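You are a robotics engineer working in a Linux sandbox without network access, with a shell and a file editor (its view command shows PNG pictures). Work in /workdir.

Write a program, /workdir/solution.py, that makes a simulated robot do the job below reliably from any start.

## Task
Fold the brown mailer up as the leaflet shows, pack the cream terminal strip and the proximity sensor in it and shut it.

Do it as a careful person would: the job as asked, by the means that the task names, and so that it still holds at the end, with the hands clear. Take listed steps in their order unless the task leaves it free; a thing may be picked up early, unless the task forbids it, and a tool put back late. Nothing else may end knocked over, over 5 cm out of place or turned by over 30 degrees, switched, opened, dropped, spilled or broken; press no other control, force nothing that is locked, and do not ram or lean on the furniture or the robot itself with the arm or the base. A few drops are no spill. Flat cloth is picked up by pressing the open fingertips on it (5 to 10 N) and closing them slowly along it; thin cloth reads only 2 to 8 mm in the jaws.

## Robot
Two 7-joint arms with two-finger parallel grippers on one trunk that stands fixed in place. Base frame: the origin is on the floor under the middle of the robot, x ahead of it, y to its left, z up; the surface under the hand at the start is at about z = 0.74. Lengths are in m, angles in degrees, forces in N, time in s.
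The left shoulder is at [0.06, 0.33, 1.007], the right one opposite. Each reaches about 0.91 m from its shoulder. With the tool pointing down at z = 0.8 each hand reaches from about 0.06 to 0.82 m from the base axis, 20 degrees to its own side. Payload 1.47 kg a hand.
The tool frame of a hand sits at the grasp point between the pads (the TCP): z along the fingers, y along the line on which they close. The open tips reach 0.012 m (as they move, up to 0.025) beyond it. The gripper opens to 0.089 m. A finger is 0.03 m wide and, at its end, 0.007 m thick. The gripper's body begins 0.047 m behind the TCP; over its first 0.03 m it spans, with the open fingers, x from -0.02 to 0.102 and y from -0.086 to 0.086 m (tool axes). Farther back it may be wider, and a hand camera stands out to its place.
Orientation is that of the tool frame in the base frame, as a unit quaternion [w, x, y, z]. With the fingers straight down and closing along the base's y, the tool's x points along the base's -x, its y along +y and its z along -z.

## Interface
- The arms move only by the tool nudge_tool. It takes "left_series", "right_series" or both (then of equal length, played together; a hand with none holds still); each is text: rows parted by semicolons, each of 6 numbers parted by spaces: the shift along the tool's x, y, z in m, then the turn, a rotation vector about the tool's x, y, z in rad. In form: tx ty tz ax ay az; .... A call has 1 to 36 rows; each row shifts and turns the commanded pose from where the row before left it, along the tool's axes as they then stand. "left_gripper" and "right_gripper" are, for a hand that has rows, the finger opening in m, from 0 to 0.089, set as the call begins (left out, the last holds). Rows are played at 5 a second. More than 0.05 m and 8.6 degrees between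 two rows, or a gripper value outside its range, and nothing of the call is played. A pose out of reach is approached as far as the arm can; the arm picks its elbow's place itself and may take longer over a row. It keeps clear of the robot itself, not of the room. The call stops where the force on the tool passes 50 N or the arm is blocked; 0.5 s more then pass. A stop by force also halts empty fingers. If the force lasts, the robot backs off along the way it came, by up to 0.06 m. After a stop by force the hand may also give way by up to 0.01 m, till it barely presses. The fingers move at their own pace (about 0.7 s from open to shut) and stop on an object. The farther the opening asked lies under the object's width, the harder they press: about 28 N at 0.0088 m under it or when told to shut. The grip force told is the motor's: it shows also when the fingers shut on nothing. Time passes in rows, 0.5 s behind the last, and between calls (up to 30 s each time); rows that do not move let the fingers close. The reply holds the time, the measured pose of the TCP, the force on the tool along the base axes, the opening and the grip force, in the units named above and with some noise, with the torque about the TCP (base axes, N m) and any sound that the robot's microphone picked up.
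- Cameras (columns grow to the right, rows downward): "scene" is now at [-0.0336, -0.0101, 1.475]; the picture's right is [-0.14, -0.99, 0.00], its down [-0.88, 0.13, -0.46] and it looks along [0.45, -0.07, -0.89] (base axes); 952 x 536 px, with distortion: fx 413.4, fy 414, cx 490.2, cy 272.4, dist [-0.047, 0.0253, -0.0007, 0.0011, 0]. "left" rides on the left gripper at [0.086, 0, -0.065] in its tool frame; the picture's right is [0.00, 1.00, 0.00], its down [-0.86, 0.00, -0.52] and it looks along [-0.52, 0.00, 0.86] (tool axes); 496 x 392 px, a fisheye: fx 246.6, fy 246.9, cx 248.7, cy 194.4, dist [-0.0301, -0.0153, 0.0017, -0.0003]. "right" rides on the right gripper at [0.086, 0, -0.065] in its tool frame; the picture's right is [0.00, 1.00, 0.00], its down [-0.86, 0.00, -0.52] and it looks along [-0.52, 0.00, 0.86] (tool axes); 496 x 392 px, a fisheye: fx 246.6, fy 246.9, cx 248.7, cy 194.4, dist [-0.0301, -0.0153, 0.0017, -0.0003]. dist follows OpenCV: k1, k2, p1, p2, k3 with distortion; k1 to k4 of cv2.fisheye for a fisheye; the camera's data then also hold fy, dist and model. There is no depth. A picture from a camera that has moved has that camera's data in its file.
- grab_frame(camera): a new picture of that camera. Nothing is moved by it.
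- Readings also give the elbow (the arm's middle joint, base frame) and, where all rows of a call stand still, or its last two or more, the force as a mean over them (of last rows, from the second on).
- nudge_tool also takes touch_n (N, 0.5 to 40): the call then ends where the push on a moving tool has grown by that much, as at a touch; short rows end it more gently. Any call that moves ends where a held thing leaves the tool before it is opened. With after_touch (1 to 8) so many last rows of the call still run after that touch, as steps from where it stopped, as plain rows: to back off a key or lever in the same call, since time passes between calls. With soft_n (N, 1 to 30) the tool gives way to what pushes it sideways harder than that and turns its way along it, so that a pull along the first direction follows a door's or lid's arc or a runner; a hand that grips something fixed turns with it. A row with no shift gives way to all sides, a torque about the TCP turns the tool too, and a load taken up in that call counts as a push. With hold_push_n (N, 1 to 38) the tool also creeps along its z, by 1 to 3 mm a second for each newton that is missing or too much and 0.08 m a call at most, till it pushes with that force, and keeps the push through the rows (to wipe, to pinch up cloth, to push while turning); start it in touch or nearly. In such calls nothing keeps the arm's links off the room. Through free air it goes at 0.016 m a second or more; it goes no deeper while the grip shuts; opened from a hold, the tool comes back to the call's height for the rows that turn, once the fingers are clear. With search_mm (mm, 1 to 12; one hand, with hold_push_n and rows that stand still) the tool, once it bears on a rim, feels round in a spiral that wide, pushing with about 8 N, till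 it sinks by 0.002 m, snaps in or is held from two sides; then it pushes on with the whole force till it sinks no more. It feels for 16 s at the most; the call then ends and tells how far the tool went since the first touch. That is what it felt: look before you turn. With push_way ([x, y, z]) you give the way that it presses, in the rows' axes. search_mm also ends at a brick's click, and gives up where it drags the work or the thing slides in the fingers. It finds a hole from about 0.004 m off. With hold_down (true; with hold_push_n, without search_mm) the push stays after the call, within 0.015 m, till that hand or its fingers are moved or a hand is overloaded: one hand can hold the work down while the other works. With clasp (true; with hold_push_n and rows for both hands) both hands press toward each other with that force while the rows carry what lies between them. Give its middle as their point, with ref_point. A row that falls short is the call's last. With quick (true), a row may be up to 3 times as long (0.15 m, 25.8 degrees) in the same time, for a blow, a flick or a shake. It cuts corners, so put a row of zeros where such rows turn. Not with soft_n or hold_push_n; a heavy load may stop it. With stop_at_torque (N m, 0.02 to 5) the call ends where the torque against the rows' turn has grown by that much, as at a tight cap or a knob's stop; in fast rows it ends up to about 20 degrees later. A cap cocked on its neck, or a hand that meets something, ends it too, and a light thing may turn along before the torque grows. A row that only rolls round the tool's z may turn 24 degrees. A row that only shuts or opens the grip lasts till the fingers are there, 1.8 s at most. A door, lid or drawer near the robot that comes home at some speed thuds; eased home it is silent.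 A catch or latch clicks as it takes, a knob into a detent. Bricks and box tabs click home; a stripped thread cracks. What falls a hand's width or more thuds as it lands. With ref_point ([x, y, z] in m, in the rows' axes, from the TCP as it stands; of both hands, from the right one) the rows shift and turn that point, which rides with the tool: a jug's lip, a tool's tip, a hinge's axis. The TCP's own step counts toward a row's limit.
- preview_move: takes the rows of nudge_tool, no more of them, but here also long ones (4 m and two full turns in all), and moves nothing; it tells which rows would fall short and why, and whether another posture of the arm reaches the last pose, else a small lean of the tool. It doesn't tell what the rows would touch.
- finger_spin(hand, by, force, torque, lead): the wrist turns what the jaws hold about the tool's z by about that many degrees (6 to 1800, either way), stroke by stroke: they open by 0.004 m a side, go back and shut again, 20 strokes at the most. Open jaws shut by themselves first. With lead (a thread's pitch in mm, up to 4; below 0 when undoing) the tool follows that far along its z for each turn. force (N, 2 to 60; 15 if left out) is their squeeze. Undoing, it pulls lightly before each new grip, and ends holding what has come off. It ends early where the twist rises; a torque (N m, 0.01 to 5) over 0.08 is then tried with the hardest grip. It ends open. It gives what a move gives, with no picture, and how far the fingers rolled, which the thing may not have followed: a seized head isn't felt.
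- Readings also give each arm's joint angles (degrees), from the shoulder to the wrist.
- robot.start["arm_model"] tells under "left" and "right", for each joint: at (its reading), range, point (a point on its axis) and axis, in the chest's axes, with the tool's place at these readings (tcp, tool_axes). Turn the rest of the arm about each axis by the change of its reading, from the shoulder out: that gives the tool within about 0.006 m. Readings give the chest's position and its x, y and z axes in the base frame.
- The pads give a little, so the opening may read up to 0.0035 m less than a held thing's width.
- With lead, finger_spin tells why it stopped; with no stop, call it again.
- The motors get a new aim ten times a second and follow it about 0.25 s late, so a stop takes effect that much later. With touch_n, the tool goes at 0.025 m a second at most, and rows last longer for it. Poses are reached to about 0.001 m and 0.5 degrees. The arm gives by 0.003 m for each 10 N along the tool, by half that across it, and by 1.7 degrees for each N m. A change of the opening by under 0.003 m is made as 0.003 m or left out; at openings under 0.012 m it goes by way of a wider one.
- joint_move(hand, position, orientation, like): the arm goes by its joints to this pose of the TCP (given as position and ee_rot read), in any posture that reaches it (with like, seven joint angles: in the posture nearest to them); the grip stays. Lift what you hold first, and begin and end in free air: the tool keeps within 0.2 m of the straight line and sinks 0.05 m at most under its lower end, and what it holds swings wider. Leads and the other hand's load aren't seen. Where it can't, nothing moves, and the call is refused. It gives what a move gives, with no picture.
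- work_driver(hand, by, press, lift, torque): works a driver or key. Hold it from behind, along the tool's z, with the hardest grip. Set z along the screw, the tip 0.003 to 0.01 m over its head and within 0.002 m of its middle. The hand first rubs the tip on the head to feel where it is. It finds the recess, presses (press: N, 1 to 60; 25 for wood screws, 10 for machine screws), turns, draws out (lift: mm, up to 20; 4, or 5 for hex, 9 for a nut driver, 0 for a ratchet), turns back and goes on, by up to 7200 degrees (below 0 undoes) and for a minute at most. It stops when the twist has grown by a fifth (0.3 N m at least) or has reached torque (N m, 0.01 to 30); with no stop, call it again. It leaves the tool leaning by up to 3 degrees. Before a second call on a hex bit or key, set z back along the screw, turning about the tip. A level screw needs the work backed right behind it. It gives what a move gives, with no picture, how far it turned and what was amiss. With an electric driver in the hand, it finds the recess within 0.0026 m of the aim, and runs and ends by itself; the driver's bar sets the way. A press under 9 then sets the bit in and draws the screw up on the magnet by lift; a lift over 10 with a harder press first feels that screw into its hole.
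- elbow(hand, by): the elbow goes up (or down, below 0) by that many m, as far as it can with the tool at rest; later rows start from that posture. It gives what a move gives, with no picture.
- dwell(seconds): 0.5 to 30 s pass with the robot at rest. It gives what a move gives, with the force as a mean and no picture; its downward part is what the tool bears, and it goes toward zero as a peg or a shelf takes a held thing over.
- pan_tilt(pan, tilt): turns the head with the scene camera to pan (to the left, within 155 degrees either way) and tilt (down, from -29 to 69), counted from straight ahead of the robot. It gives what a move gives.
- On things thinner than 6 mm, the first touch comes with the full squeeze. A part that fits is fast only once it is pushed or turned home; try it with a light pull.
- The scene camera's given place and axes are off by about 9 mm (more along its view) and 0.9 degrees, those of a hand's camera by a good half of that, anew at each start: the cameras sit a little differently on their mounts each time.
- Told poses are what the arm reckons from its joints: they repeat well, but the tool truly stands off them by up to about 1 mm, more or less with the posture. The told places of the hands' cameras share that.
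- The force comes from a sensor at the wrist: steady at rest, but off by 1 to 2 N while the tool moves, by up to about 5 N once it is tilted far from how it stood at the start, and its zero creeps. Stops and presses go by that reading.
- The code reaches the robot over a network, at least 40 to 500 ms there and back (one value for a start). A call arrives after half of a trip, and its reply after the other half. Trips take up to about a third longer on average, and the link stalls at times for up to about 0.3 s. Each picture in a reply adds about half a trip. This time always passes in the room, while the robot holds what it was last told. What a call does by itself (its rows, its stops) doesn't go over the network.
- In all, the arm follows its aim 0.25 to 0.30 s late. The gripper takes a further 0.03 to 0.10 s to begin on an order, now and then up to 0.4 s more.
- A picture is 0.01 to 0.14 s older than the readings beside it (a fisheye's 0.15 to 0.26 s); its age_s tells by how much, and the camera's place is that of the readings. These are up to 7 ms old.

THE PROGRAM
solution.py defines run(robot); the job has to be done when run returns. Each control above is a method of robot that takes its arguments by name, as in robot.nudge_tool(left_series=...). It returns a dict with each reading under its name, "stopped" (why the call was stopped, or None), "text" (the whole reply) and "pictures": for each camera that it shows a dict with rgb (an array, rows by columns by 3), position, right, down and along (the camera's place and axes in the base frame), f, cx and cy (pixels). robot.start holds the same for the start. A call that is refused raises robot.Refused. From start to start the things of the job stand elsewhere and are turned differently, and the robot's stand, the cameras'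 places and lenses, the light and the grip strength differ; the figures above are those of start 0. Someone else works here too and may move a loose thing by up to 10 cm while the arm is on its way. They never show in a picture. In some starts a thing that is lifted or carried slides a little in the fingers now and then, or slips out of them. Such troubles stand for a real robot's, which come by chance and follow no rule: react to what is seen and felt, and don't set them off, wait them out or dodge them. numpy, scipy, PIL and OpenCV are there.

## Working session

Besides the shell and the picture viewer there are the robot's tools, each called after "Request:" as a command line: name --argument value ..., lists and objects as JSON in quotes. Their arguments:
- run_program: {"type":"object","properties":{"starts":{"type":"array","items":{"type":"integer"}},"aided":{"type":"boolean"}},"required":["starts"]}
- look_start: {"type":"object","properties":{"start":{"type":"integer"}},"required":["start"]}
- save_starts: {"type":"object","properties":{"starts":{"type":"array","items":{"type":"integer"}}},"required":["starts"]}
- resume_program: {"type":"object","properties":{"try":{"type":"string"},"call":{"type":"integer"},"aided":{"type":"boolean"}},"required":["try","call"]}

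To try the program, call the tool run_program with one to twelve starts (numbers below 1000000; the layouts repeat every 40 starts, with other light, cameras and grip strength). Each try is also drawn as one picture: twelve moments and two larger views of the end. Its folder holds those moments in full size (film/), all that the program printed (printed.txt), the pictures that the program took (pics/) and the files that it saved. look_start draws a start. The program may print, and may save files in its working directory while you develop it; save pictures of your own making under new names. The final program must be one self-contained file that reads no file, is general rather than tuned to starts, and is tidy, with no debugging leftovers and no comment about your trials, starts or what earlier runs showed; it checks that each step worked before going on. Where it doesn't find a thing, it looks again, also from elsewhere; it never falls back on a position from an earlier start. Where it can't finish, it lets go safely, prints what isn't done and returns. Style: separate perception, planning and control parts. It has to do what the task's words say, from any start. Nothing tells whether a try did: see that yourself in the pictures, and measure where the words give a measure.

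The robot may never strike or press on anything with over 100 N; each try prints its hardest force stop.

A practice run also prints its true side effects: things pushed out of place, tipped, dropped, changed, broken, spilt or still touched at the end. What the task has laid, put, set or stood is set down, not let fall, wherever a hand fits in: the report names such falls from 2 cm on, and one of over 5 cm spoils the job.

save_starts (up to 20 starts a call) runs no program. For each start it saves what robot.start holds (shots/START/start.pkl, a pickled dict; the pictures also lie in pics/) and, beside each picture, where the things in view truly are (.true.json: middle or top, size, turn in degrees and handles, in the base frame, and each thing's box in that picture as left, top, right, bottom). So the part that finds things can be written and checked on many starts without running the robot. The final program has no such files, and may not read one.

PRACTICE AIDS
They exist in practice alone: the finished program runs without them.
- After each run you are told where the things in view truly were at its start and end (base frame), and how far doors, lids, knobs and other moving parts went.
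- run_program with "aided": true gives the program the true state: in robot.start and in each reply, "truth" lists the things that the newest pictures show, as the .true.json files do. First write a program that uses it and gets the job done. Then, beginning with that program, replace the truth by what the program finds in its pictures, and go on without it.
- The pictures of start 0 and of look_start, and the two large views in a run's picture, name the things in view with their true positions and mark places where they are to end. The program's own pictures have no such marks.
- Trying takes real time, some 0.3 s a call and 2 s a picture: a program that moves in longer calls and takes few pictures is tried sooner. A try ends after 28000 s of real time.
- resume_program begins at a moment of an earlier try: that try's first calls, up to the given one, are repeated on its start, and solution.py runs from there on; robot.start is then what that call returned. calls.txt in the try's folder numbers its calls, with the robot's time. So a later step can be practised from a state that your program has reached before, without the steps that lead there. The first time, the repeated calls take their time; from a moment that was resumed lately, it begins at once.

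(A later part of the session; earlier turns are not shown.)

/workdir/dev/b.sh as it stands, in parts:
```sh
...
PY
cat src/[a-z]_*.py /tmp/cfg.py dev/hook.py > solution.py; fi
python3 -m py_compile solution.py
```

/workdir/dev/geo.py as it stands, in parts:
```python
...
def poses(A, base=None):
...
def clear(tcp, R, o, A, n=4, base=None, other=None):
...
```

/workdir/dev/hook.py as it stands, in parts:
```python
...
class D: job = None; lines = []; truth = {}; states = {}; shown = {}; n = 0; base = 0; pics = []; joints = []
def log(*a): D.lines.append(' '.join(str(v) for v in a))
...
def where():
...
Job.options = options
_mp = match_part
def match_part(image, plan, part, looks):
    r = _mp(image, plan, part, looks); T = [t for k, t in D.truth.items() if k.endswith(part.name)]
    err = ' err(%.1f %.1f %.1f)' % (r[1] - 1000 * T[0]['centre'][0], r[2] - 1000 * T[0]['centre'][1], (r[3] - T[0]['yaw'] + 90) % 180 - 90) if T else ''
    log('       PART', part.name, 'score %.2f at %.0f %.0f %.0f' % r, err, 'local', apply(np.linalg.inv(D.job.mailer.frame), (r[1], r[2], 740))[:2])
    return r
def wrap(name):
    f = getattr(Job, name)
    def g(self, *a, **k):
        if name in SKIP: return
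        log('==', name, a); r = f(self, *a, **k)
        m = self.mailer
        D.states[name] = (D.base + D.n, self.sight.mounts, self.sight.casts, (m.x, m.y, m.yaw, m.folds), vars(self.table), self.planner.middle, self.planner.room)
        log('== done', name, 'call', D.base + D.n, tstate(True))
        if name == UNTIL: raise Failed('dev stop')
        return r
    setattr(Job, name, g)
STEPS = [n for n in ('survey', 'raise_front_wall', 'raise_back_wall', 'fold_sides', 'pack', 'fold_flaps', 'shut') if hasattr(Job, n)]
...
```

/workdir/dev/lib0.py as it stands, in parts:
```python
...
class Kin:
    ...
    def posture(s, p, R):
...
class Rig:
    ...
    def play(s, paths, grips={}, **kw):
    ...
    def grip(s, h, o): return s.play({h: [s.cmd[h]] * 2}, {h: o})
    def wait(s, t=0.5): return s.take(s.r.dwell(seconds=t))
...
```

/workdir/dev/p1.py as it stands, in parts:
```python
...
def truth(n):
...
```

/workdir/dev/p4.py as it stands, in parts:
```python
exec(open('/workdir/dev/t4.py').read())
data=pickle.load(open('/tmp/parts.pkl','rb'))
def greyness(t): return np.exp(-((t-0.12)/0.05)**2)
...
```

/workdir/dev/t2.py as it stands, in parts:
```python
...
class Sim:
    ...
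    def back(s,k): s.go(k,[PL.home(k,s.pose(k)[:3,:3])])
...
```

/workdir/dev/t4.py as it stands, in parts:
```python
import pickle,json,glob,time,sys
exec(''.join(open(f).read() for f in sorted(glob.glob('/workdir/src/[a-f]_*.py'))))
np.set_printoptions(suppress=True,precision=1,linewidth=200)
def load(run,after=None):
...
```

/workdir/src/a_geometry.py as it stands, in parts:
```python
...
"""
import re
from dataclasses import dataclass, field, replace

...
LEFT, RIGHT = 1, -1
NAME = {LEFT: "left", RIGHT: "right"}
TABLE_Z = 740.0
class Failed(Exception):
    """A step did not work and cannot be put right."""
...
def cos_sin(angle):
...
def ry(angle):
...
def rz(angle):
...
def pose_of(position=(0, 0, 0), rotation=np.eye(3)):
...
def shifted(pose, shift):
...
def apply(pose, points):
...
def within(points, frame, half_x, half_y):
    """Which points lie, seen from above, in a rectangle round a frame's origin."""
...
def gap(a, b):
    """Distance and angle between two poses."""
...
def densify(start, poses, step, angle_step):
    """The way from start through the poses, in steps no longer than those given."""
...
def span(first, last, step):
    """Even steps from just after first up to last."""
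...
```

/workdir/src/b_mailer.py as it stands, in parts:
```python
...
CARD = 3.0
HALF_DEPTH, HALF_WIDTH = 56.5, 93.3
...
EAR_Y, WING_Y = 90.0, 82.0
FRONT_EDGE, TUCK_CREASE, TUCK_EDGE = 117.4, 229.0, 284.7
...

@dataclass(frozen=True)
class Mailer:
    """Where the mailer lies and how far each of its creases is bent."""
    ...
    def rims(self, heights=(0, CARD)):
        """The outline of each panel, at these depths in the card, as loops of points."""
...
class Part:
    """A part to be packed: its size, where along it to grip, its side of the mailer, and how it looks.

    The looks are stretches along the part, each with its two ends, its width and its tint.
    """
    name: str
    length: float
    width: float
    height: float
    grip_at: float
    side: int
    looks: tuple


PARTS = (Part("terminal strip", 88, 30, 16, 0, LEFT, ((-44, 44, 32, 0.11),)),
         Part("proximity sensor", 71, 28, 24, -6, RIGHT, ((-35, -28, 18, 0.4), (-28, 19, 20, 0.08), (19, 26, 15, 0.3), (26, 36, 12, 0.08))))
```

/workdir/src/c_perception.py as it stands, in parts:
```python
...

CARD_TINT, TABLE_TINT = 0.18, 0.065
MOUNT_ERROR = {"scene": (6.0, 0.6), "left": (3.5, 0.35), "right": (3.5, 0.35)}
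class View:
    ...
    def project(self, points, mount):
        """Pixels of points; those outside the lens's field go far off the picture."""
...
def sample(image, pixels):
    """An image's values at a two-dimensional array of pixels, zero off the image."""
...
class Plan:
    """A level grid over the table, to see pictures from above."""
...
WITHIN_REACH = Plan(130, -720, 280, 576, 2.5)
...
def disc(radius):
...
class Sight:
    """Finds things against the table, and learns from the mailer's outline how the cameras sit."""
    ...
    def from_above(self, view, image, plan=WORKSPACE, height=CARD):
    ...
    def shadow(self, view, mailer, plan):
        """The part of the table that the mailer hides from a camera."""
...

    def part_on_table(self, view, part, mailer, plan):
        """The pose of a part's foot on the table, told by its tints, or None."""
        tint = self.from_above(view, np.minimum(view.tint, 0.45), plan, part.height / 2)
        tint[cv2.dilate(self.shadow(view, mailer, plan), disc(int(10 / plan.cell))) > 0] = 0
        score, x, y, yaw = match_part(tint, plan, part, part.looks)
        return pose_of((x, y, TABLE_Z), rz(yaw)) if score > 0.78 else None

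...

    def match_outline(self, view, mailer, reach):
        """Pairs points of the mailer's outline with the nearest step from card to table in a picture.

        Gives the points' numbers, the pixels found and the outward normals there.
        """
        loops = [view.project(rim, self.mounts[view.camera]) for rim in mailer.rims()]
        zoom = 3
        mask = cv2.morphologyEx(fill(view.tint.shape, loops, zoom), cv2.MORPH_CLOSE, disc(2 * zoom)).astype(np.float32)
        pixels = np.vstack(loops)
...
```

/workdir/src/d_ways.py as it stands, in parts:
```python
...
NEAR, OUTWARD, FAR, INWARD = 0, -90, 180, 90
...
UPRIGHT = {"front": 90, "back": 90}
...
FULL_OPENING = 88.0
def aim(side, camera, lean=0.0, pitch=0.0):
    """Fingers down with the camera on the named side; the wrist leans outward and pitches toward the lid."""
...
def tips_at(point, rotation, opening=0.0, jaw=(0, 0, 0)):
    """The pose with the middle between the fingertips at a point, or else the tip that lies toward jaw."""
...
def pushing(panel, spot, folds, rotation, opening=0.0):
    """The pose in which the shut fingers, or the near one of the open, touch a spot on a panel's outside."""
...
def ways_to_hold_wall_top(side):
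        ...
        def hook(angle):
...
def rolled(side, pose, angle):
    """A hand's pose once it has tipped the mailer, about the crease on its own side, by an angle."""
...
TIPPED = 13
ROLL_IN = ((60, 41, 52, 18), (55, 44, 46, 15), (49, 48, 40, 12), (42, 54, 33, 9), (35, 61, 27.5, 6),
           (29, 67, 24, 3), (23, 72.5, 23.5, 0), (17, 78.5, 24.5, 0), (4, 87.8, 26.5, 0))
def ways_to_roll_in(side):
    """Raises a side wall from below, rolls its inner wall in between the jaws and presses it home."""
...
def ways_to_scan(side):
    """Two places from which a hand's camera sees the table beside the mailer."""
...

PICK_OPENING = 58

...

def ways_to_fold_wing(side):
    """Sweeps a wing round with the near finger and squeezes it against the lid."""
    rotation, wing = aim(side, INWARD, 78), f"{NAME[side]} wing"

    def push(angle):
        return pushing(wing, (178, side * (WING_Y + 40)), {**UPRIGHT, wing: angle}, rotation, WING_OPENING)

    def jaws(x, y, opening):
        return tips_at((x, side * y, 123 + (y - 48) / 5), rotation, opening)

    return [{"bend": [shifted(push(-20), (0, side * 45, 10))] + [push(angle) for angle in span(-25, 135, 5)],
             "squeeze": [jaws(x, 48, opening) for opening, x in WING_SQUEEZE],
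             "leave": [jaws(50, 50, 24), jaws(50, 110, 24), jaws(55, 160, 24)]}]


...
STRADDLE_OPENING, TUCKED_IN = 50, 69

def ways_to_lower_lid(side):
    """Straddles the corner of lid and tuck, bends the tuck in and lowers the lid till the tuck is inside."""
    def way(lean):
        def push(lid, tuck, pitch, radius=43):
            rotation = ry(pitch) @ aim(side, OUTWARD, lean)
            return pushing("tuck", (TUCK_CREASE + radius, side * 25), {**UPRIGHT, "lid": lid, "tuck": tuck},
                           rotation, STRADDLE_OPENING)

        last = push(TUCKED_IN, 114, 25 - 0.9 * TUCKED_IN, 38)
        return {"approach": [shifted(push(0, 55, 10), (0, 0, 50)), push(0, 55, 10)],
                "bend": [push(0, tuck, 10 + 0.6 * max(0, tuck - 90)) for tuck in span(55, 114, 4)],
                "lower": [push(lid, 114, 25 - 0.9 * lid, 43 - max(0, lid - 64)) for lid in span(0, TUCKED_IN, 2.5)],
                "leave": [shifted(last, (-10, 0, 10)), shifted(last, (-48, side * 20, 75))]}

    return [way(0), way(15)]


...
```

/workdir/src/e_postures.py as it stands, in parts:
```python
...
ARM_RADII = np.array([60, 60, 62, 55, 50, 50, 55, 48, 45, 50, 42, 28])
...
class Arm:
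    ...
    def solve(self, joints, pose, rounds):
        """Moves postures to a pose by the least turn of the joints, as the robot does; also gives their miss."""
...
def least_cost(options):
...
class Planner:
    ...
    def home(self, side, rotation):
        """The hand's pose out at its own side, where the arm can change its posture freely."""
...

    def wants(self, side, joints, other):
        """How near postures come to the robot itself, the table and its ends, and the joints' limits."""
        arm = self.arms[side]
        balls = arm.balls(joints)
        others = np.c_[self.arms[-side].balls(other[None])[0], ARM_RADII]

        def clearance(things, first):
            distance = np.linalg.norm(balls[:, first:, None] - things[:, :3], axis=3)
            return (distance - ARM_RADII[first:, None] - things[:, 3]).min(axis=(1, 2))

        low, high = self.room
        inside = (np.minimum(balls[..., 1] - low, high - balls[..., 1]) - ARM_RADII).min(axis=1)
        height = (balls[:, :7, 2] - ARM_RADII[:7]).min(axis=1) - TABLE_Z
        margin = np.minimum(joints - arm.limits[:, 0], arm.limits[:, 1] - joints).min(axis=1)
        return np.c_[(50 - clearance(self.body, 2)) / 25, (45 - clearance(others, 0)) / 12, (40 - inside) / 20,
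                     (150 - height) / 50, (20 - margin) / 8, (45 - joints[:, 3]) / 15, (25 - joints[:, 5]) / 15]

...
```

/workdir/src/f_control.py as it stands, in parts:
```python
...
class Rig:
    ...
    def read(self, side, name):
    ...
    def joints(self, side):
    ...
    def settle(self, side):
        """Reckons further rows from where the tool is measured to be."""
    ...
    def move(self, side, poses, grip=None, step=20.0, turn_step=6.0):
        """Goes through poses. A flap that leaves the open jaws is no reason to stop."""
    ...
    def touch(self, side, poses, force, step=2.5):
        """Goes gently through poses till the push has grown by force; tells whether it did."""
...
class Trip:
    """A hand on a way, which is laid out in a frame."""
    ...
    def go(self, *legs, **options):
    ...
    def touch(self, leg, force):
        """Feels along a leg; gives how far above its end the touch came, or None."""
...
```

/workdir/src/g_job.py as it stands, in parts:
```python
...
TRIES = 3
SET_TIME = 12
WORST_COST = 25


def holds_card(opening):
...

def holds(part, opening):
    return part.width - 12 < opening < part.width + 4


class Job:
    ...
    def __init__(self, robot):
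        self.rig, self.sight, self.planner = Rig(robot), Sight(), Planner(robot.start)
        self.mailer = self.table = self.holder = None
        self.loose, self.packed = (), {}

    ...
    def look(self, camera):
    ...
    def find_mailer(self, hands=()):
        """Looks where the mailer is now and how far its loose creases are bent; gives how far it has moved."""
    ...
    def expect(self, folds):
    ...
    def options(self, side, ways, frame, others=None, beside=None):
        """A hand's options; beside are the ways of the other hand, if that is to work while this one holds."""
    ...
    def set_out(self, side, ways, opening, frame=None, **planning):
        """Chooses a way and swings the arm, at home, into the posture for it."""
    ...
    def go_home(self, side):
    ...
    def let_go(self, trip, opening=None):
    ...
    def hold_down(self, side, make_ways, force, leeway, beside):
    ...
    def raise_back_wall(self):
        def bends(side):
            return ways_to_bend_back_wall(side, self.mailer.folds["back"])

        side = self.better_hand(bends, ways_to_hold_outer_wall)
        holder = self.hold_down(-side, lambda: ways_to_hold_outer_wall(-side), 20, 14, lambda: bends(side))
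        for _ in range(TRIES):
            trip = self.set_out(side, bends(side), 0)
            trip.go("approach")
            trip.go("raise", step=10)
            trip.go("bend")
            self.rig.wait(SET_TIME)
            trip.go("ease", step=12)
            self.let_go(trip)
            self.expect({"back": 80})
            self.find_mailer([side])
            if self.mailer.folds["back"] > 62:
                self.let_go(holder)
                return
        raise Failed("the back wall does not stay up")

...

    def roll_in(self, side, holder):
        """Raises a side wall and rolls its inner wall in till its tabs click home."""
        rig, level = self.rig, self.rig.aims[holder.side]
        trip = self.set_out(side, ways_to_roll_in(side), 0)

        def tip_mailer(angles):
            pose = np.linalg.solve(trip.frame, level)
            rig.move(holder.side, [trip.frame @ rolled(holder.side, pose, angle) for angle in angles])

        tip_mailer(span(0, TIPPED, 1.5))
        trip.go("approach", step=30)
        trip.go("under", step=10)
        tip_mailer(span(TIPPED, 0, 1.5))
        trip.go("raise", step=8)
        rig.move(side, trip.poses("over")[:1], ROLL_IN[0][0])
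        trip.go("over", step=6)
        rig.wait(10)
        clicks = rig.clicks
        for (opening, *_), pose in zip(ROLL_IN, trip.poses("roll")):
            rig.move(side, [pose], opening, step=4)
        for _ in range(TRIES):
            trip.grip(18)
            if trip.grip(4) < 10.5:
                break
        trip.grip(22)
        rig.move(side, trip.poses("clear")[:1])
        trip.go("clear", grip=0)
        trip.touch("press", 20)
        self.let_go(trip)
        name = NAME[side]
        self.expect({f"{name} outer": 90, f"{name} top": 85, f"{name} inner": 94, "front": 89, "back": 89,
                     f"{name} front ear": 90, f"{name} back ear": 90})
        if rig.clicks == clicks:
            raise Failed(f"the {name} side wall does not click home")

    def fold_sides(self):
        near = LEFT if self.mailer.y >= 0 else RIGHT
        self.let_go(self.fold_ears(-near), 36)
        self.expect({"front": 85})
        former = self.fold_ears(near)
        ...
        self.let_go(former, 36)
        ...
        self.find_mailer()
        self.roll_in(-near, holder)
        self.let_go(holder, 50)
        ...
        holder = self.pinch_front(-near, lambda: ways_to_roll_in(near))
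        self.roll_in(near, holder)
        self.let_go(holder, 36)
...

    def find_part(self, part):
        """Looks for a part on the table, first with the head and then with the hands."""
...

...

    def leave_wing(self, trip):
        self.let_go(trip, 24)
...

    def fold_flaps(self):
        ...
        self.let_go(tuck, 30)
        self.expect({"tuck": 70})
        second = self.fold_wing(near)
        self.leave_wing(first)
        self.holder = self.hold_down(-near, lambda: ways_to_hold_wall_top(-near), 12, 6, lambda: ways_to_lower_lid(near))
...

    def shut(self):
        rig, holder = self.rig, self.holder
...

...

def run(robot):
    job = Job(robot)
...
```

View /tmp/v.png

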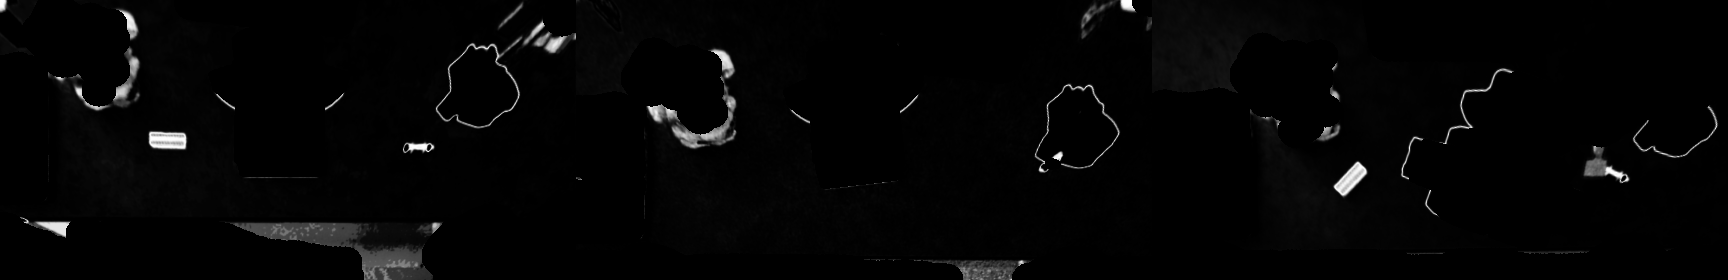

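```bash
cd /workdir; cp -r src /tmp/src_047; python3 - <<'E'
import re
def sub(path, old, new):
    s=open(path).read(); assert s.count(old)==1,(path,old[:50],s.count(old)); open(path,'w').write(s.replace(old,new))
def between(path, a, b, new):
    s=open(path).read(); i=s.index(a); j=s.index(b,i) if b else len(s); open(path,'w').write(s[:i]+new+s[j:])

# ---- parts
between('src/b_mailer.py','    looks: tuple\n',None,'''    looks: tuple

    def corners(self, foot):
        return apply(foot, [(x * self.length / 2, y * self.width / 2, 0) for x in (-1, 1) for y in (-1, 1)])


PARTS = (Part("terminal strip", 88, 30, 16, 0, LEFT, ((-44, 44, 32, 0.11),)),
         Part("proximity sensor", 71, 28, 24, -6, RIGHT,
              ((-35, -28, 18, 0.4), (-28, 19, 20, 0.1), (19, 26, 15, 0.3), (26, 36, 12, 0.09))))
''')

# ---- perception
P='src/c_perception.py'
sub(P,'CARD_TINT, TABLE_TINT = 0.18, 0.065','CARD_TINT, GREY_TINT, TABLE_TINT = 0.18, 0.12, 0.065')
between(P,'def match_part(','@dataclass(frozen=True)\nclass Table','''def greyness(tint):
    return np.exp(-((tint - GREY_TINT) / 0.05) ** 2)


def match_part(image, plan, part, least, shade=float):
    """The pose on the table in which a part's looks best fit an image on a plan, or None if the score is too low.

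    The image holds tints, or what the function shade makes of them. The best possible score is 1.
    """
    half = int(round((part.length / 2 + 14) / plan.cell))
    x, y = np.mgrid[-half:half + 1, -half:half + 1] * plan.cell
    image = image.astype(np.float32)

    def match(yaw):
        c, s = cos_sin(yaw)
        along, across = c * x + s * y, abs(c * y - s * x)
        template = sum(shade(tint) * ((first <= along) & (along < last) & (across < width / 2)) for first, last, width, tint in part.looks)
        template = cv2.GaussianBlur(template.astype(np.float32), (0, 0), 1.5 / plan.cell)
        near = ((abs(along) < part.length / 2 + 12) & (across < part.width / 2 + 12)).astype(np.float32)
        template = (template - template[near > 0].mean()) * near
        sums, squares, products = (cv2.filter2D(values, -1, kernel)[half:-half, half:-half]
                                   for values, kernel in ((image, near), (image ** 2, near), (image, template)))
        _, score, _, (column, row) = cv2.minMaxLoc(2 * products / (squares - sums ** 2 / near.sum() + (template ** 2).sum()))
        return score, yaw, plan.place(row + half, column + half)

    rough = max(match(yaw) for yaw in range(0, 360, 10))[1]
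    score, yaw, place = max(match(yaw) for yaw in rough + np.arange(-7.5, 8, 1.5))
    return pose_of((*place, TABLE_Z), rz(yaw)) if score > least else None


''')
between(P,'    def part_on_table(','    def match_outline(','''    def changes(self, view, earlier, plan):
        """Where on a plan a picture differs from an earlier one by the same camera at the same place."""
        return self.from_above(view, cv2.dilate(abs(cv2.blur(view.tint - earlier.tint, (3, 3))), disc(2)), plan, 10) > 0.05

    def part_on_table(self, view, part, mailer, plan, likely=None):
        """The pose of a part's foot on the table, or None.

        On the bare table its tints tell it. Close to other things its grey has to do, but only where it is likely.
        """
        tint = self.from_above(view, np.minimum(view.tint, 0.45), plan, part.height / 2)
        tint[cv2.dilate(self.shadow(view, mailer, plan), disc(int(6 / plan.cell))) > 0] = 0
        foot = match_part(tint, plan, part, 0.78)
        if foot is None and likely is not None:
            return match_part(greyness(tint) * likely, plan, part, 0.5, greyness)
        return foot

    def parts_in_mailer(self, view, parts, mailer):
        """The poses, in the mailer's frame, of those of the parts that are seen in it from above."""
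        plan = Plan.around((mailer.x, mailer.y), 150, 1.0)
        points, found = plan.points(0), {}
        free = within(points, mailer.frame, HALF_DEPTH + 2, WING_Y)
        for part in parts:
            tint = self.from_above(view, view.tint, plan, CARD + 0.7 * part.height)
            card = max(np.median(tint[free]), CARD_TINT)
            foot = match_part(np.clip((card - tint) / (card - GREY_TINT), 0, 1) * free, plan, part, 0.5, greyness)
            if foot is not None:
                free &= ~within(points, foot, part.length / 2 + 5, part.width / 2 + 5)
                found[part] = shifted(np.linalg.solve(mailer.frame, foot), (0, 0, CARD))
        return found

    def overhang(self, view, grip):
        """How far a held part reaches from the pose grip toward the camera, or None if the table is not behind it."""
        reach, across = np.mgrid[90:5:-0.5, -3:4]
        tint = sample(view.tint, view.project(apply(grip, np.dstack([-reach, across, 0 * reach + 2])), self.mounts[view.camera]))
        first = np.argmax(tint.mean(axis=1) > TABLE_TINT)
        return reach[first, 0] if first > 10 else None

''')

# ---- ways
W='src/d_ways.py'
between(W,'PICK_OPENING = 58','def ways_to_fold_wing','''def fouls(pose, opening, points):
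    """How many of some points lie within the hand's outline."""
    x, y, z = apply(np.linalg.inv(pose), points).T
    fingers = (abs(x) < 18) & (abs(y) < opening / 2 + np.interp(z, (-55, -30, -15), (55, 25, 14))) & (-70 < z) & (z < 26)
    body = (np.hypot(x / 0.8, y) < 52) & (z < -45)
    camera = (-60 < x) & (x < 112) & (abs(y) < 23) & (-126 < z) & (z < -60)
    return (fingers | body | camera).sum()


def lies_clear(part, foot):
    """Whether a part on the mailer's floor leaves room for the tuck and the wings to come down."""
    x, y, _ = part.corners(foot).T
    return -HALF_DEPTH + 6 < x.min() and x.max() < HALF_DEPTH + 3 and abs(y).max() < WING_Y - 6


def place_for(part, packed):
    """Where across the floor to lay a part, with room for a finger between it and the other one."""
    taken = [y for other, foot in packed.items() if other != part for y in other.corners(foot)[:, 1]]

    def room(y):
        return min(max(min(taken) - y, y - max(taken)), part.width / 2 + 16) if taken else 0

    return max(range(-50, 51), key=lambda y: room(y) - abs(y - 23 * part.side) / 100)


def grasp_of(part):
    """The tool's pose over the spot by which a part is held, with the camera over the end that is nearer."""
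    return tips_at((0, 0, 5.5), aim(LEFT, NEAR, pitch=-12), part.width)


def ways_to_pack(side, part, foot, opening, place, folds):
    """Takes a part that lies at the pose foot, by either end foremost, and lays it at a place across the floor."""
    def way(end):
        take = foot @ pose_of((part.grip_at, 0, 0), rz(90 - 90 * end)) @ grasp_of(part)
        lay = shifted(grasp_of(part), (2, place, CARD))
        out = side * max(250, side * take[1, 3])
        return {"hover": [shifted(take, (0, 0, height)) for height in (230, 115)],
                "take": [shifted(take, (0, 0, 30)), take], "lift": [shifted(take, (0, 0, 87))],
                "bring": [shifted(take, (0, out - take[1, 3], 87)), shifted(lay, (-15, np.clip(out, -290, 290) - place, 84))],
                "carry": [shifted(lay, (0, 0, 84))], "lower": [shifted(lay, (0, 0, -5))],
                "leave": [shifted(lay, (-2, 0, 40)), shifted(lay, (-12, 0, 110))]}

    def fouling(way):
        return sum(fouls(pose, opening, points) for pose in densify(way["hover"][0], way["take"][-1:], 25, 10))

    points = np.vstack(Mailer(0, 0, 0, folds).rims((CARD / 2,))) - (0, 0, TABLE_Z)
    points = points[points[:, 2] > 3 * CARD]
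    ways = sorted((way(1), way(-1)), key=fouling)
    return [way for way in ways if not fouling(way)] or ways[:1]


def ways_to_look_inside(side):
    return [{"view": [tips_at((-10, -side * 55, 255), aim(side, OUTWARD), FULL_OPENING)]}]


WING_OPENING = 56
WING_SQUEEZE = ((36, 50), (20, 52), (0, 55))


''')
between(W,'def ways_to_lower_lid(side):',None,'''def ways_to_lower_lid(side, start=0):
    """Straddles the corner of lid and tuck, bends the tuck in and lowers the lid till the tuck is inside."""
    def way(lean):
        def push(lid, tuck, radius=43):
            rotation = ry(10 + 0.62 * max(0, tuck - 90) - 0.9 * lid) @ aim(side, OUTWARD, lean)
            return pushing("tuck", (TUCK_CREASE + radius, side * 25), {**UPRIGHT, "lid": lid, "tuck": tuck},
                           rotation, STRADDLE_OPENING)

        last = push(TUCKED_IN, 114, 38)
        return {"approach": [shifted(push(start, 55), (0, 0, 50)), push(start, 55)],
                "bend": [push(start, tuck) for tuck in span(55, 114, 4)],
                "lower": [push(lid, 114, 43 - max(0, lid - 64)) for lid in span(start, TUCKED_IN, 2.5)],
                "leave": [shifted(last, (-10, 0, 10)), shifted(last, (-48, side * 20, 75))]}

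    return [way(0), way(15)]


def ways_to_press_lid(side):
    """Comes from the top of the side wall, takes the lid over from the other hand and presses it home."""
    def push(lid):
        rotation = ry(90 - lid) @ aim(side, FAR, 30)
        return pushing("lid", (TUCK_CREASE - 15, side * 50), {**UPRIGHT, "lid": lid}, rotation)

    return [{"approach": [tips_at((-32, side * 115, 105), aim(side, FAR, 45)),
                          tips_at((-30, side * 110, 135), aim(side, FAR, 30)), push(54)],
             "take over": [push(lid) for lid in span(54, 74, 2)], "press": [push(lid) for lid in span(74, 96, 2)],
             "leave": [shifted(push(90), (0, 0, 50))]}]


def ways_to_look_at_lid(side):
    return [{"view": [tips_at((-10, side * 170, 170), aim(side, OUTWARD, 20), FULL_OPENING)]}]
''')

# ---- job
J='src/g_job.py'
sub(J,'''def holds(part, opening):
    return part.width - 12 < opening < part.width + 4
''','''def holds_doubled_card(opening):
    return 2 * CARD - 1 < opening < 2 * CARD + 6


def holds(part, opening):
    return part.height - 7 < opening < part.width + 4
''')
sub(J,'self.mailer = self.table = self.holder = None','self.mailer = self.table = self.holder = self.carrier = None')
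between(J,'    def roll_in(self, side, holder):','    def fold_sides(self):','''    def roll_in(self, side, holder):
        """Raises a side wall, rolls its inner wall in and presses it; tells whether its tabs clicked home."""
        rig, level, clicks = self.rig, self.rig.aims[holder.side], self.rig.clicks
        trip = self.set_out(side, ways_to_roll_in(side), 0)

        def tip_mailer(angles):
            pose = np.linalg.solve(trip.frame, level)
            rig.move(holder.side, [trip.frame @ rolled(holder.side, pose, angle) for angle in angles])

        tip_mailer(span(0, TIPPED, 1.5))
        trip.go("approach", step=30)
        trip.go("under", step=10)
        tip_mailer(span(TIPPED, 0, 1.5))
        trip.go("raise", step=8)
        rig.move(side, trip.poses("over")[:1], ROLL_IN[0][0])
        trip.go("over", step=6)
        rig.wait(SET_TIME)
        for (opening, *_), pose in zip(ROLL_IN, trip.poses("roll")):
            rig.move(side, [pose], opening, step=4)
        for _ in range(2 * TRIES):
            trip.grip(18)
            if trip.grip(0) < 3 * CARD + 0.8 or rig.clicks > clicks:
                break
        trip.grip(22)
        rig.move(side, trip.poses("clear")[:1])
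        trip.go("clear", grip=0)
        trip.touch("press", 20)
        self.let_go(trip)
        return rig.clicks > clicks

    def lock_side_wall(self, side, holder):
        name = NAME[side]
        if not any(self.roll_in(side, holder) for _ in range(TRIES)):
            raise Failed(f"the {name} side wall does not click home")
        self.expect({f"{name} outer": 90, f"{name} top": 85, f"{name} inner": 94, "front": 89, "back": 90,
                     f"{name} front ear": 90, f"{name} back ear": 90})

''')
sub(J,'self.roll_in(-near, holder)','self.lock_side_wall(-near, holder)')
sub(J,'self.roll_in(near, holder)','self.lock_side_wall(near, holder)')
between(J,'    def find_part(self, part):','    def leave_wing(self, trip):','''    def find_part(self, part, earlier):
        """Looks for a part on the table, first with the head, which took the view earlier too, then with the hands."""
        sight, view = self.sight, self.look("scene")
        foot = sight.part_on_table(view, part, self.mailer, WITHIN_REACH, sight.changes(view, earlier, WITHIN_REACH))
        for side in (part.side, -part.side):
            if foot is None:
                trip = self.set_out(side, ways_to_scan(side), FULL_OPENING)
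                for leg in trip.way:
                    if foot is None:
                        trip.go(leg, step=40)
                        around = Plan.around(self.rig.pose(side)[:, 3], 340, 2.0)
                        foot = sight.part_on_table(self.look(NAME[side]), part, self.mailer, around)
                self.go_home(side)
        if foot is None:
            raise Failed(f"the {part.name} is not found")
        return foot

    def reach_for(self, part, foot):
        """Brings the better hand over a part and, if that lies on the table, looks at it again from there.

        Gives the trip that the hand is on, or None if the part is no longer near where it was.
        """
        frame, inside = self.mailer.frame, part in self.packed
        opening = part.width + (11 if inside else 28)

        def ways(side, foot):
            return ways_to_pack(side, part, np.linalg.solve(frame, foot), opening, place_for(part, self.packed), self.mailer.folds)

        side = min(NAME, key=lambda side: least_cost(self.options(side, ways(side, foot), frame)))
        trip = self.set_out(side, ways(side, foot), opening)
        trip.go("hover", step=30)
        if inside:
            return trip
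        plan, aim_now = Plan.around(foot[:, 3], 120, 1.0), self.rig.aims[side]
        likely = within(plan.points(0), foot, part.length / 2 + 20, part.width / 2 + 15)
        foot = self.sight.part_on_table(self.look(NAME[side]), part, self.mailer, plan, likely)
        for way in [] if foot is None else ways(side, foot):
            if sum(gap(frame @ way["hover"][-1], aim_now)) < 45:
                return Trip(self.rig, side, way, frame)
        self.withdraw(side)
        return None

    def withdraw(self, side):
        """Takes a hand straight up to above the lid, and home."""
        pose = self.rig.pose(side)
        self.rig.settle(side)
        self.rig.move(side, [shifted(pose, (0, 0, max(0, TABLE_Z + 270 - pose[2, 3])))])
        self.go_home(side)

    def carry(self, part, side, poses):
        """Carries a part through poses and tells whether it is still held."""
        self.rig.play(side, densify(self.rig.aims[side], poses, 14, 6))
        return holds(part, self.rig.opening(side))

    def release(self, side):
        self.rig.grip(side, min(self.rig.opening(side) + 9, FULL_OPENING))
        self.carrier = None

    def lay_in(self, part, trip):
        """Takes a part and sets it down in the mailer; tells whether it got there without being lost.

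        A part that sits askew in the jaws, or does not go in, is put back.
        """
        rig, side = self.rig, trip.side
        over, grasp = trip.poses("take")
        rig.move(side, trip.poses("hover")[-1:])
        rig.touch(side, [over, grasp], 6, step=5)
        if gap(rig.pose(side), grasp)[0] > 8 or not holds(part, trip.grip(0)):
            return False
        self.carrier, outward = side, trip.poses("lift", "bring")
        if not self.carry(part, side, outward):
            return False
        self.find_mailer()
        overhang = self.sight.overhang(self.look(NAME[side]), rig.pose(side) @ np.linalg.inv(grasp_of(part)))
        offset = 0 if overhang is None else overhang - part.length / 2
        if abs(offset) < 18:
            trip.frame = self.mailer.frame @ pose_of((offset, 0, 0))
            if not self.carry(part, side, trip.poses("carry")):
                return False
            height = trip.touch("lower", 3)
            if not holds(part, rig.opening(side)):
                return False
            if height is None or height < 35:
                self.release(side)
                trip.go("leave", step=12)
                return True
            outward += trip.poses("carry")
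        if self.carry(part, side, outward[::-1]):
            rig.touch(side, [shifted(grasp, (0, 0, -3))], 3)
        return False

    def look_inside(self, side, parts):
        self.find_mailer()
        self.set_out(side, ways_to_look_inside(side), FULL_OPENING).go("view", step=40)
        self.packed = self.sight.parts_in_mailer(self.look(NAME[side]), parts, self.mailer)
        self.go_home(side)

    def pack_part(self, part, earlier):
        """Packs a part. If it falls into the mailer, or lies in the way there, it is taken up and laid anew."""
        for _ in range(2 * TRIES):
            self.find_mailer()
            inside = part in self.packed
            trip = self.reach_for(part, self.mailer.frame @ self.packed[part] if inside else self.find_part(part, earlier))
            if trip:
                laid = self.lay_in(part, trip)
                if not laid:
                    self.release(trip.side)
                self.withdraw(trip.side)
                self.look_inside(trip.side, PARTS[:PARTS.index(part) + 1])
                if (laid or inside) and part in self.packed and lies_clear(part, self.packed[part]):
                    return
        raise Failed(f"the {part.name} does not get into the mailer")

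    def pack(self):
        earlier = self.look("scene")
        for part in PARTS:
            self.pack_part(part, earlier)

    def fold_wing(self, side):
        """Folds a wing against the lid and keeps it squeezed there."""
        rig = self.rig
        for _ in range(TRIES):
            trip = self.set_out(side, ways_to_fold_wing(side), WING_OPENING)
            rig.move(side, trip.poses("bend")[:1], step=30)
            trip.go("bend", step=12)
            for (opening, _), pose in zip(WING_SQUEEZE, trip.poses("squeeze")):
                rig.move(side, [pose], opening, step=5)
            if holds_doubled_card(trip.grip(0)):
                self.expect({f"{NAME[side]} wing": 170})
                return trip
            self.let_go(trip, WING_OPENING)
            self.find_mailer()
        raise Failed(f"the {NAME[side]} wing does not fold")

''')
sub(J,'''        self.rig.wait(SET_TIME)
        tuck.go("ease")
''','''        self.rig.wait(SET_TIME)
        if not holds_card(self.rig.opening(near)):
            raise Failed("the tuck has slipped from the fingers")
        tuck.go("ease")
''')
sub(J,'''        self.expect({"tuck": 70})
        second''','''        self.expect({"tuck": 70})
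        self.find_mailer()
        second''')
between(J,'    def shut(self):','def run(robot):','''    def tuck_in(self, holder):
        """Lowers the lid with the tuck bent in; the hand that held the mailer takes it over. Gives that hand's trip."""
        rig, side = self.rig, -holder.side
        self.find_mailer()
        trip = self.set_out(side, ways_to_lower_lid(side, max(0, self.mailer.folds["lid"] - 4)), STRADDLE_OPENING)
        trip.go("approach")
        trip.go("bend", step=8)
        trip.go("lower", step=8)
        presser = Trip(rig, -side, ways_to_press_lid(-side)[0], trip.frame)
        rig.settle(-side)
        rig.move(-side, [shifted(rig.aims[-side], (0, 0, 15))])
        presser.go("approach")
        presser.go("take over", step=4)
        self.let_go(trip, STRADDLE_OPENING + 12)
        return presser

    def measure_lid(self):
        """Looks at the lid from both sides and gives how far it is down."""
        self.find_mailer()
        for side in NAME:
            self.set_out(side, ways_to_look_at_lid(side), FULL_OPENING).go("view", step=40)
        for _ in range(2):
            self.find_mailer(NAME)
        for side in NAME:
            self.go_home(side)
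        return self.mailer.folds["lid"]

    def shut(self):
        side = self.holder.side
        presser = self.tuck_in(self.holder)
        for force in (10, 16, 22):
            presser.touch("press", force)
            self.rig.wait(SET_TIME)
            self.let_go(presser)
            self.expect({"lid": 86, "tuck": 92, "left wing": 95, "right wing": 95})
            lid = self.measure_lid()
            if lid > SHUT:
                return
            if lid < TUCKED_IN - 8:
                presser = self.tuck_in(self.hold_down(side, lambda: ways_to_hold_wall_top(side), 12, 6, lambda: ways_to_lower_lid(-side)))
            else:
                presser = self.set_out(side, ways_to_press_lid(side), 0)
                presser.go("approach")
                presser.go("take over", step=4)
        self.let_go(presser)
        raise Failed("the lid does not stay shut")

    def give_up(self):
        """Sets down what is carried, lets go and takes both hands clear."""
        rig = self.rig
        for side in NAME:
            with suppress(Failed):
                rig.settle(side)
                if side == self.carrier:
                    rig.touch(side, [shifted(rig.aims[side], (0, 0, TABLE_Z + 25 - rig.aims[side][2, 3]))], 3)
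                rig.grip(side, min(rig.opening(side) + 20, FULL_OPENING))
                if rig.aims[side][2, 3] < TABLE_Z + 270:
                    rig.move(side, [rig.aims[side] @ pose_of((0, 0, -50))])
                self.withdraw(side)


''')
sub(J,'WORST_COST = 25\n','WORST_COST = 25\nSHUT = 85\n')
sub('src/a_geometry.py','import re\n','from contextlib import suppress\n')

H='dev/hook.py'
between(H,'_mp = match_part','def wrap(name):','''_mp = match_part
def match_part(image, plan, part, least, shade=float):
    scores = []; mm = cv2.minMaxLoc
    def spy(a): r = mm(a); scores.append(r[1]); return r
    cv2.minMaxLoc = spy
    try: f = _mp(image, plan, part, -9, shade)
    finally: cv2.minMaxLoc = mm
    r = (max(scores[-11:]), f[0, 3], f[1, 3], np.degrees(np.arctan2(f[1, 0], f[0, 0]))); T = [t for k, t in D.truth.items() if k.endswith(part.name)]
    err = ' err(%.1f %.1f %.1f)' % (r[1] - 1000 * T[0]['centre'][0], r[2] - 1000 * T[0]['centre'][1], (r[3] - T[0]['yaw'] + 90) % 180 - 90) if T else ''
    log('       PART', part.name, shade.__name__, 'score %.2f at %.0f %.0f %.0f' % r, err, 'local', apply(np.linalg.inv(D.job.mailer.frame), (r[1], r[2], 740))[:2])
    return f if r[0] > least else None
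_oh = Sight.overhang
def oh(self, view, grip):
    r = _oh(self, view, grip); T = [apply(np.linalg.inv(grip), 1000 * np.array(t['centre'])) for k, t in D.truth.items() if k.endswith(('strip', 'sensor'))]
    log('       OVERHANG', r, min(T, key=np.linalg.norm) if T else ''); return r
Sight.overhang = oh
''')
E
dev/b.sh; cat > dev/p5.py <<'E'
exec(open('/workdir/dev/t4.py').read())
data=pickle.load(open('/tmp/parts.pkl','rb'))
_mp=match_part
def match_part(image, plan, part, least, shade=float):
    scores = []; mm = cv2.minMaxLoc
    def spy(a): r = mm(a); scores.append(r[1]); return r
    cv2.minMaxLoc = spy
    try: f = _mp(image, plan, part, -9, shade)
    finally: cv2.minMaxLoc = mm
    SC.append(round(max(scores[-11:]),2)); return f if SC[-1]>least else None
earlier={}; low=[]
for d in data:
    S=Sight(); S.mounts=d['mounts']; S.view(d['cam'],d['first']); v=S.view(d['cam'],d['pic']); m=Mailer(*d['mailer'])
    T={p:[t for k,t in d['truth'].items() if k.endswith(p.name)][0] for p in PARTS}
    if d['cam']=='scene':
        e=earlier.setdefault(d['run'],v)
        for p in PARTS:
            SC=[]; c=1000*np.array(T[p]['centre']); f=S.part_on_table(v,p,m,WITHIN_REACH,S.changes(v,e,WITHIN_REACH))
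            on=c[2]<760 and np.hypot(c[0]-m.x,c[1]-m.y)>90
            err=None if f is None else np.linalg.norm(f[:2,3]-c[:2]).round()
            if on and len(SC)==1 and err<(60 if d['n']==0 else 8): low.append(SC[0])
            elif on or f is not None or max(SC[1:]+[0])>.3: print(d['run'],d['n'],p.name,'on' if on else 'off',SC,err, '' if f is None else f[:2,3])
    else:
        pose,o=d['hands'][LEFT if d['cam']=='left' else RIGHT]
        for p in PARTS:
            g=pose@np.linalg.inv(grasp_of(p)); l=apply(np.linalg.inv(g),1000*np.array(T[p]['centre']))
            if o<32 and np.linalg.norm(l)<25 and np.hypot(pose[0,3]-m.x,pose[1,3]-m.y)>150:
                h=S.overhang(v,g); print(d['run'],d['n'],p.name,'offset',h and h-p.length/2,'true',-l[0].round(1))
print(sorted(low)[:8])
E
python3 dev/p5.py
```

```text
047_start13 250 terminal strip offset 5.0 true 4.3
047_start13 253 terminal strip offset 5.0 true 4.6
047_start13 254 terminal strip off [0.69, 0.73] 58.0 [515. 195.]
047_start13 270 terminal strip off [0.65, 0.72] 543.0 [687.5 447.5]
047_start13 271 terminal strip off [0.65, 0.73] 542.0 [685.  447.5]
047_start13 285 proximity sensor offset -8.0 true -4.8
047_start13 288 proximity sensor offset -8.0 true -4.3
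047_start13 289 terminal strip off [0.63, 0.73] 542.0 [685.  447.5]
047_start13 289 proximity sensor off [0.63, 0.6] 891.0 [192.5 482.5]
047_start13 305 terminal strip off [0.62, 0.74] 541.0 [685.  447.5]
047_start13 305 proximity sensor off [0.49, 0.6] 643.0 [192.5 482.5]
047_start16 244 terminal strip offset 5.0 true 2.9
047_start16 247 terminal strip offset None true 3.4
047_start16 248 terminal strip off [0.72, 0.7] 113.0 [575. 360.]
047_start16 264 terminal strip off [0.72, 0.34] None 
047_start16 265 terminal strip off [0.72, 0.35] None 
047_start20 249 terminal strip offset 5.0 true 4.5
047_start20 252 terminal strip offset 4.5 true 3.5
047_start20 253 terminal strip off [0.67, 0.69] 58.0 [477.5 270. ]
047_start20 269 terminal strip off [0.65, 0.49] None 
047_start20 270 terminal strip off [0.65, 0.5] None 
047_start20 285 terminal strip off [0.63, 0.55] 524.0 [ 350. -535.]
047_start20 286 terminal strip off [0.63, 0.55] 524.0 [ 350. -535.]
047_start20 299 proximity sensor offset -9.5 true -7.9
047_start20 302 proximity sensor offset -9.5 true -8.0
047_start20 303 terminal strip off [0.63, 0.6] 389.0 [ 540.  -397.5]
047_start20 303 proximity sensor off [0.63, 0.83] 335.0 [ 185.  -562.5]
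047_start20 319 terminal strip off [0.64, 0.52] 596.0 [ 190.  -557.5]
047_start20 319 proximity sensor off [0.47, 0.83] 561.0 [ 187.5 -560. ]
047_start25 244 terminal strip offset 4.0 true 2.8
047_start25 247 terminal strip offset 4.0 true 2.2
047_start25 248 terminal strip off [0.64, 0.82] 283.0 [285. 535.]
047_start25 264 terminal strip off [0.63, 0.75] 588.0 [237.5 585. ]
047_start25 265 terminal strip off [0.63, 0.75] 588.0 [237.5 585. ]
047_start25 279 proximity sensor offset -7.0 true -3.3
047_start25 282 proximity sensor offset -7.5 true -3.4
047_start25 283 terminal strip off [0.57, 0.75] 588.0 [237.5 585. ]
047_start25 283 proximity sensor off [0.6, 0.61] 771.0 [180.  442.5]
047_start25 299 terminal strip off [0.56, 0.75] 587.0 [237.5 585. ]
047_start25 299 proximity sensor off [0.52, 0.6] 527.0 [180.  442.5]
047_start6 254 terminal strip offset 7.0 true 5.4
047_start6 257 terminal strip offset 7.0 true 5.7
047_start6 258 terminal strip off [0.72, 0.7] 65.0 [427.5 355. ]
047_start6 288 proximity sensor offset -8.5 true -4.8
047_start6 295 terminal strip off [0.72, 0.51] 508.0 [ 422.5 -472.5]
047_start6 295 proximity sensor on [0.49, 0.79] 5.0 [ 425.  -472.5]
047_start6 296 terminal strip off [0.72, 0.52] 508.0 [ 422.5 -472.5]
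047_start6 296 proximity sensor on [0.5, 0.8] 5.0 [ 425.  -472.5]
shot13 0 proximity sensor on [0.63, 0.0] None 
shot17 0 proximity sensor on [0.69, 0.0] None 
shot20 0 proximity sensor on [0.61, 0.0] None 
[0.81, 0.82, 0.82, 0.82, 0.83, 0.83, 0.83, 0.83]
```

```bash
cd /workdir; cat > dev/ed.py <<'E'
def sub(path, old, new):
    s=open(path).read(); assert s.count(old)==1,(path,old[:50],s.count(old)); open(path,'w').write(s.replace(old,new))
def between(path, a, b, new):
    s=open(path).read(); assert s.count(a)==1,(path,a,s.count(a)); i=s.index(a); j=s.index(b,i) if b else len(s); open(path,'w').write(s[:i]+new+s[j:])
A,B,P,W,K,C,J=['/workdir/src/'+n for n in 'a_geometry.py b_mailer.py c_perception.py d_ways.py e_postures.py f_control.py g_job.py'.split()]
H='/workdir/dev/hook.py'
E
python3 - <<'E'
exec(open('/workdir/dev/ed.py').read())
between(P,'    def changes(self','    def part_on_table','''    def tints_past(self, view, balls):
        """The tints of the table within reach, left blank where one of the balls (x, y, z, radius) is in the way."""
        eye = view.place(self.mounts[view.camera])[:3, 3]
        rays = WITHIN_REACH.points(10) - eye
        rays /= np.linalg.norm(rays, axis=2, keepdims=True)
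        middles = balls[:, :3] - eye
        hidden = ((middles ** 2).sum(axis=1) - (rays @ middles.T) ** 2 < (balls[:, 3] + 25) ** 2).any(axis=2)
        return np.where(hidden, np.nan, self.from_above(view, cv2.blur(view.tint, (3, 3)), WITHIN_REACH, 10))

''')
sub(P,'def match_part(','''def changes(tints, earlier):
    return cv2.dilate((abs(tints - earlier) > 0.05).astype(np.uint8), disc(2))


def match_part(''')
sub(K,'''    def wants(self, side''','''    def balls(self, side, joints):
        """The balls (x, y, z, radius) that stand for an arm in one posture."""
        return np.c_[self.arms[side].balls(joints[None])[0], ARM_RADII]

    def wants(self, side''')
sub(K,'''        others = np.c_[self.arms[-side].balls(other[None])[0], ARM_RADII]
''','')
sub(K,'clearance(others, 0)','clearance(self.balls(-side, other), 0)')
between(J,'    def find_part(self','        for side in (part.side','''    def overview(self):
        """The head's view, and the tints of the table where the arms do not hide it."""
        view = self.look("scene")
        return view, self.sight.tints_past(view, np.vstack([self.planner.balls(side, self.rig.joints(side)) for side in NAME]))

    def find_part(self, part, earlier):
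        """Looks for a part on the table, first with the head, which saw the tints earlier there, then with the hands."""
        sight, (view, tints) = self.sight, self.overview()
        foot = sight.part_on_table(view, part, self.mailer, WITHIN_REACH, changes(tints, earlier))
''')
sub(J,'earlier = self.look("scene")','_, earlier = self.overview()')
s=open('dev/p5.py').read()
s=s.replace("        e=earlier.setdefault(d['run'],v)\n","""        if d['n']==0: continue
        JJ=pickle.load(open(f"/workdir/runs/{d['run']}/joints.pkl",'rb')); PL=load(d['run'])[1]
        balls=np.vstack([PL.balls(s,np.array([j for n,sd,j in JJ if sd==s and n<d['n']][-1])) for s in NAME])
        tt=S.tints_past(v,balls); e=earlier.setdefault(d['run'],tt)
""").replace("S.changes(v,e,WITHIN_REACH)","changes(tt,e)").replace("print(d['run'],d['n'],p.name,'offset'","0 and print(d['run'],d['n'],p.name,'offset'")
open('dev/p5.py','w').write(s)
E
dev/b.sh; python3 dev/p5.py
```

```text
047_start13 254 terminal strip off [0.69, 0.5] None 
047_start13 270 terminal strip off [0.65, 0.41] None 
047_start13 271 terminal strip off [0.65, 0.4] None 
047_start13 289 terminal strip off [0.63, 0.4] None 
047_start13 289 proximity sensor off [0.63, 0.63] 889.0 [192.5 480. ]
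047_start13 305 terminal strip off [0.62, 0.41] None 
047_start13 305 proximity sensor off [0.49, 0.64] 641.0 [192.5 480. ]
047_start16 264 terminal strip off [0.72, 0.37] None 
047_start16 265 terminal strip off [0.72, 0.39] None 
047_start20 285 terminal strip off [0.63, 0.55] 524.0 [ 350. -535.]
047_start20 286 terminal strip off [0.63, 0.55] 524.0 [ 350. -535.]
047_start20 303 proximity sensor off [0.63, 0.39] None 
047_start20 319 proximity sensor off [0.47, 0.4] None 
047_start25 248 terminal strip off [0.64, 0.84] 335.0 [225. 555.]
047_start25 264 terminal strip off [0.63, 0.75] 592.0 [240. 590.]
047_start25 265 terminal strip off [0.63, 0.74] 592.0 [240. 590.]
047_start25 283 terminal strip off [0.57, 0.74] 592.0 [240. 590.]
047_start25 283 proximity sensor off [0.6, 0.59] 898.0 [240.  592.5]
047_start25 299 terminal strip off [0.56, 0.73] 591.0 [240. 590.]
047_start25 299 proximity sensor off [0.52, 0.59] 637.0 [240.  592.5]
047_start6 295 terminal strip off [0.72, 0.53] 594.0 [ 187.5 -510. ]
047_start6 295 proximity sensor on [0.49, 0.78] 5.0 [ 425.  -472.5]
047_start6 296 terminal strip off [0.72, 0.54] 594.0 [ 187.5 -510. ]
047_start6 296 proximity sensor on [0.5, 0.79] 5.0 [ 425.  -472.5]
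[0.84, 0.84, 0.84, 0.84, 0.84, 0.86, 0.86, 0.86]
```

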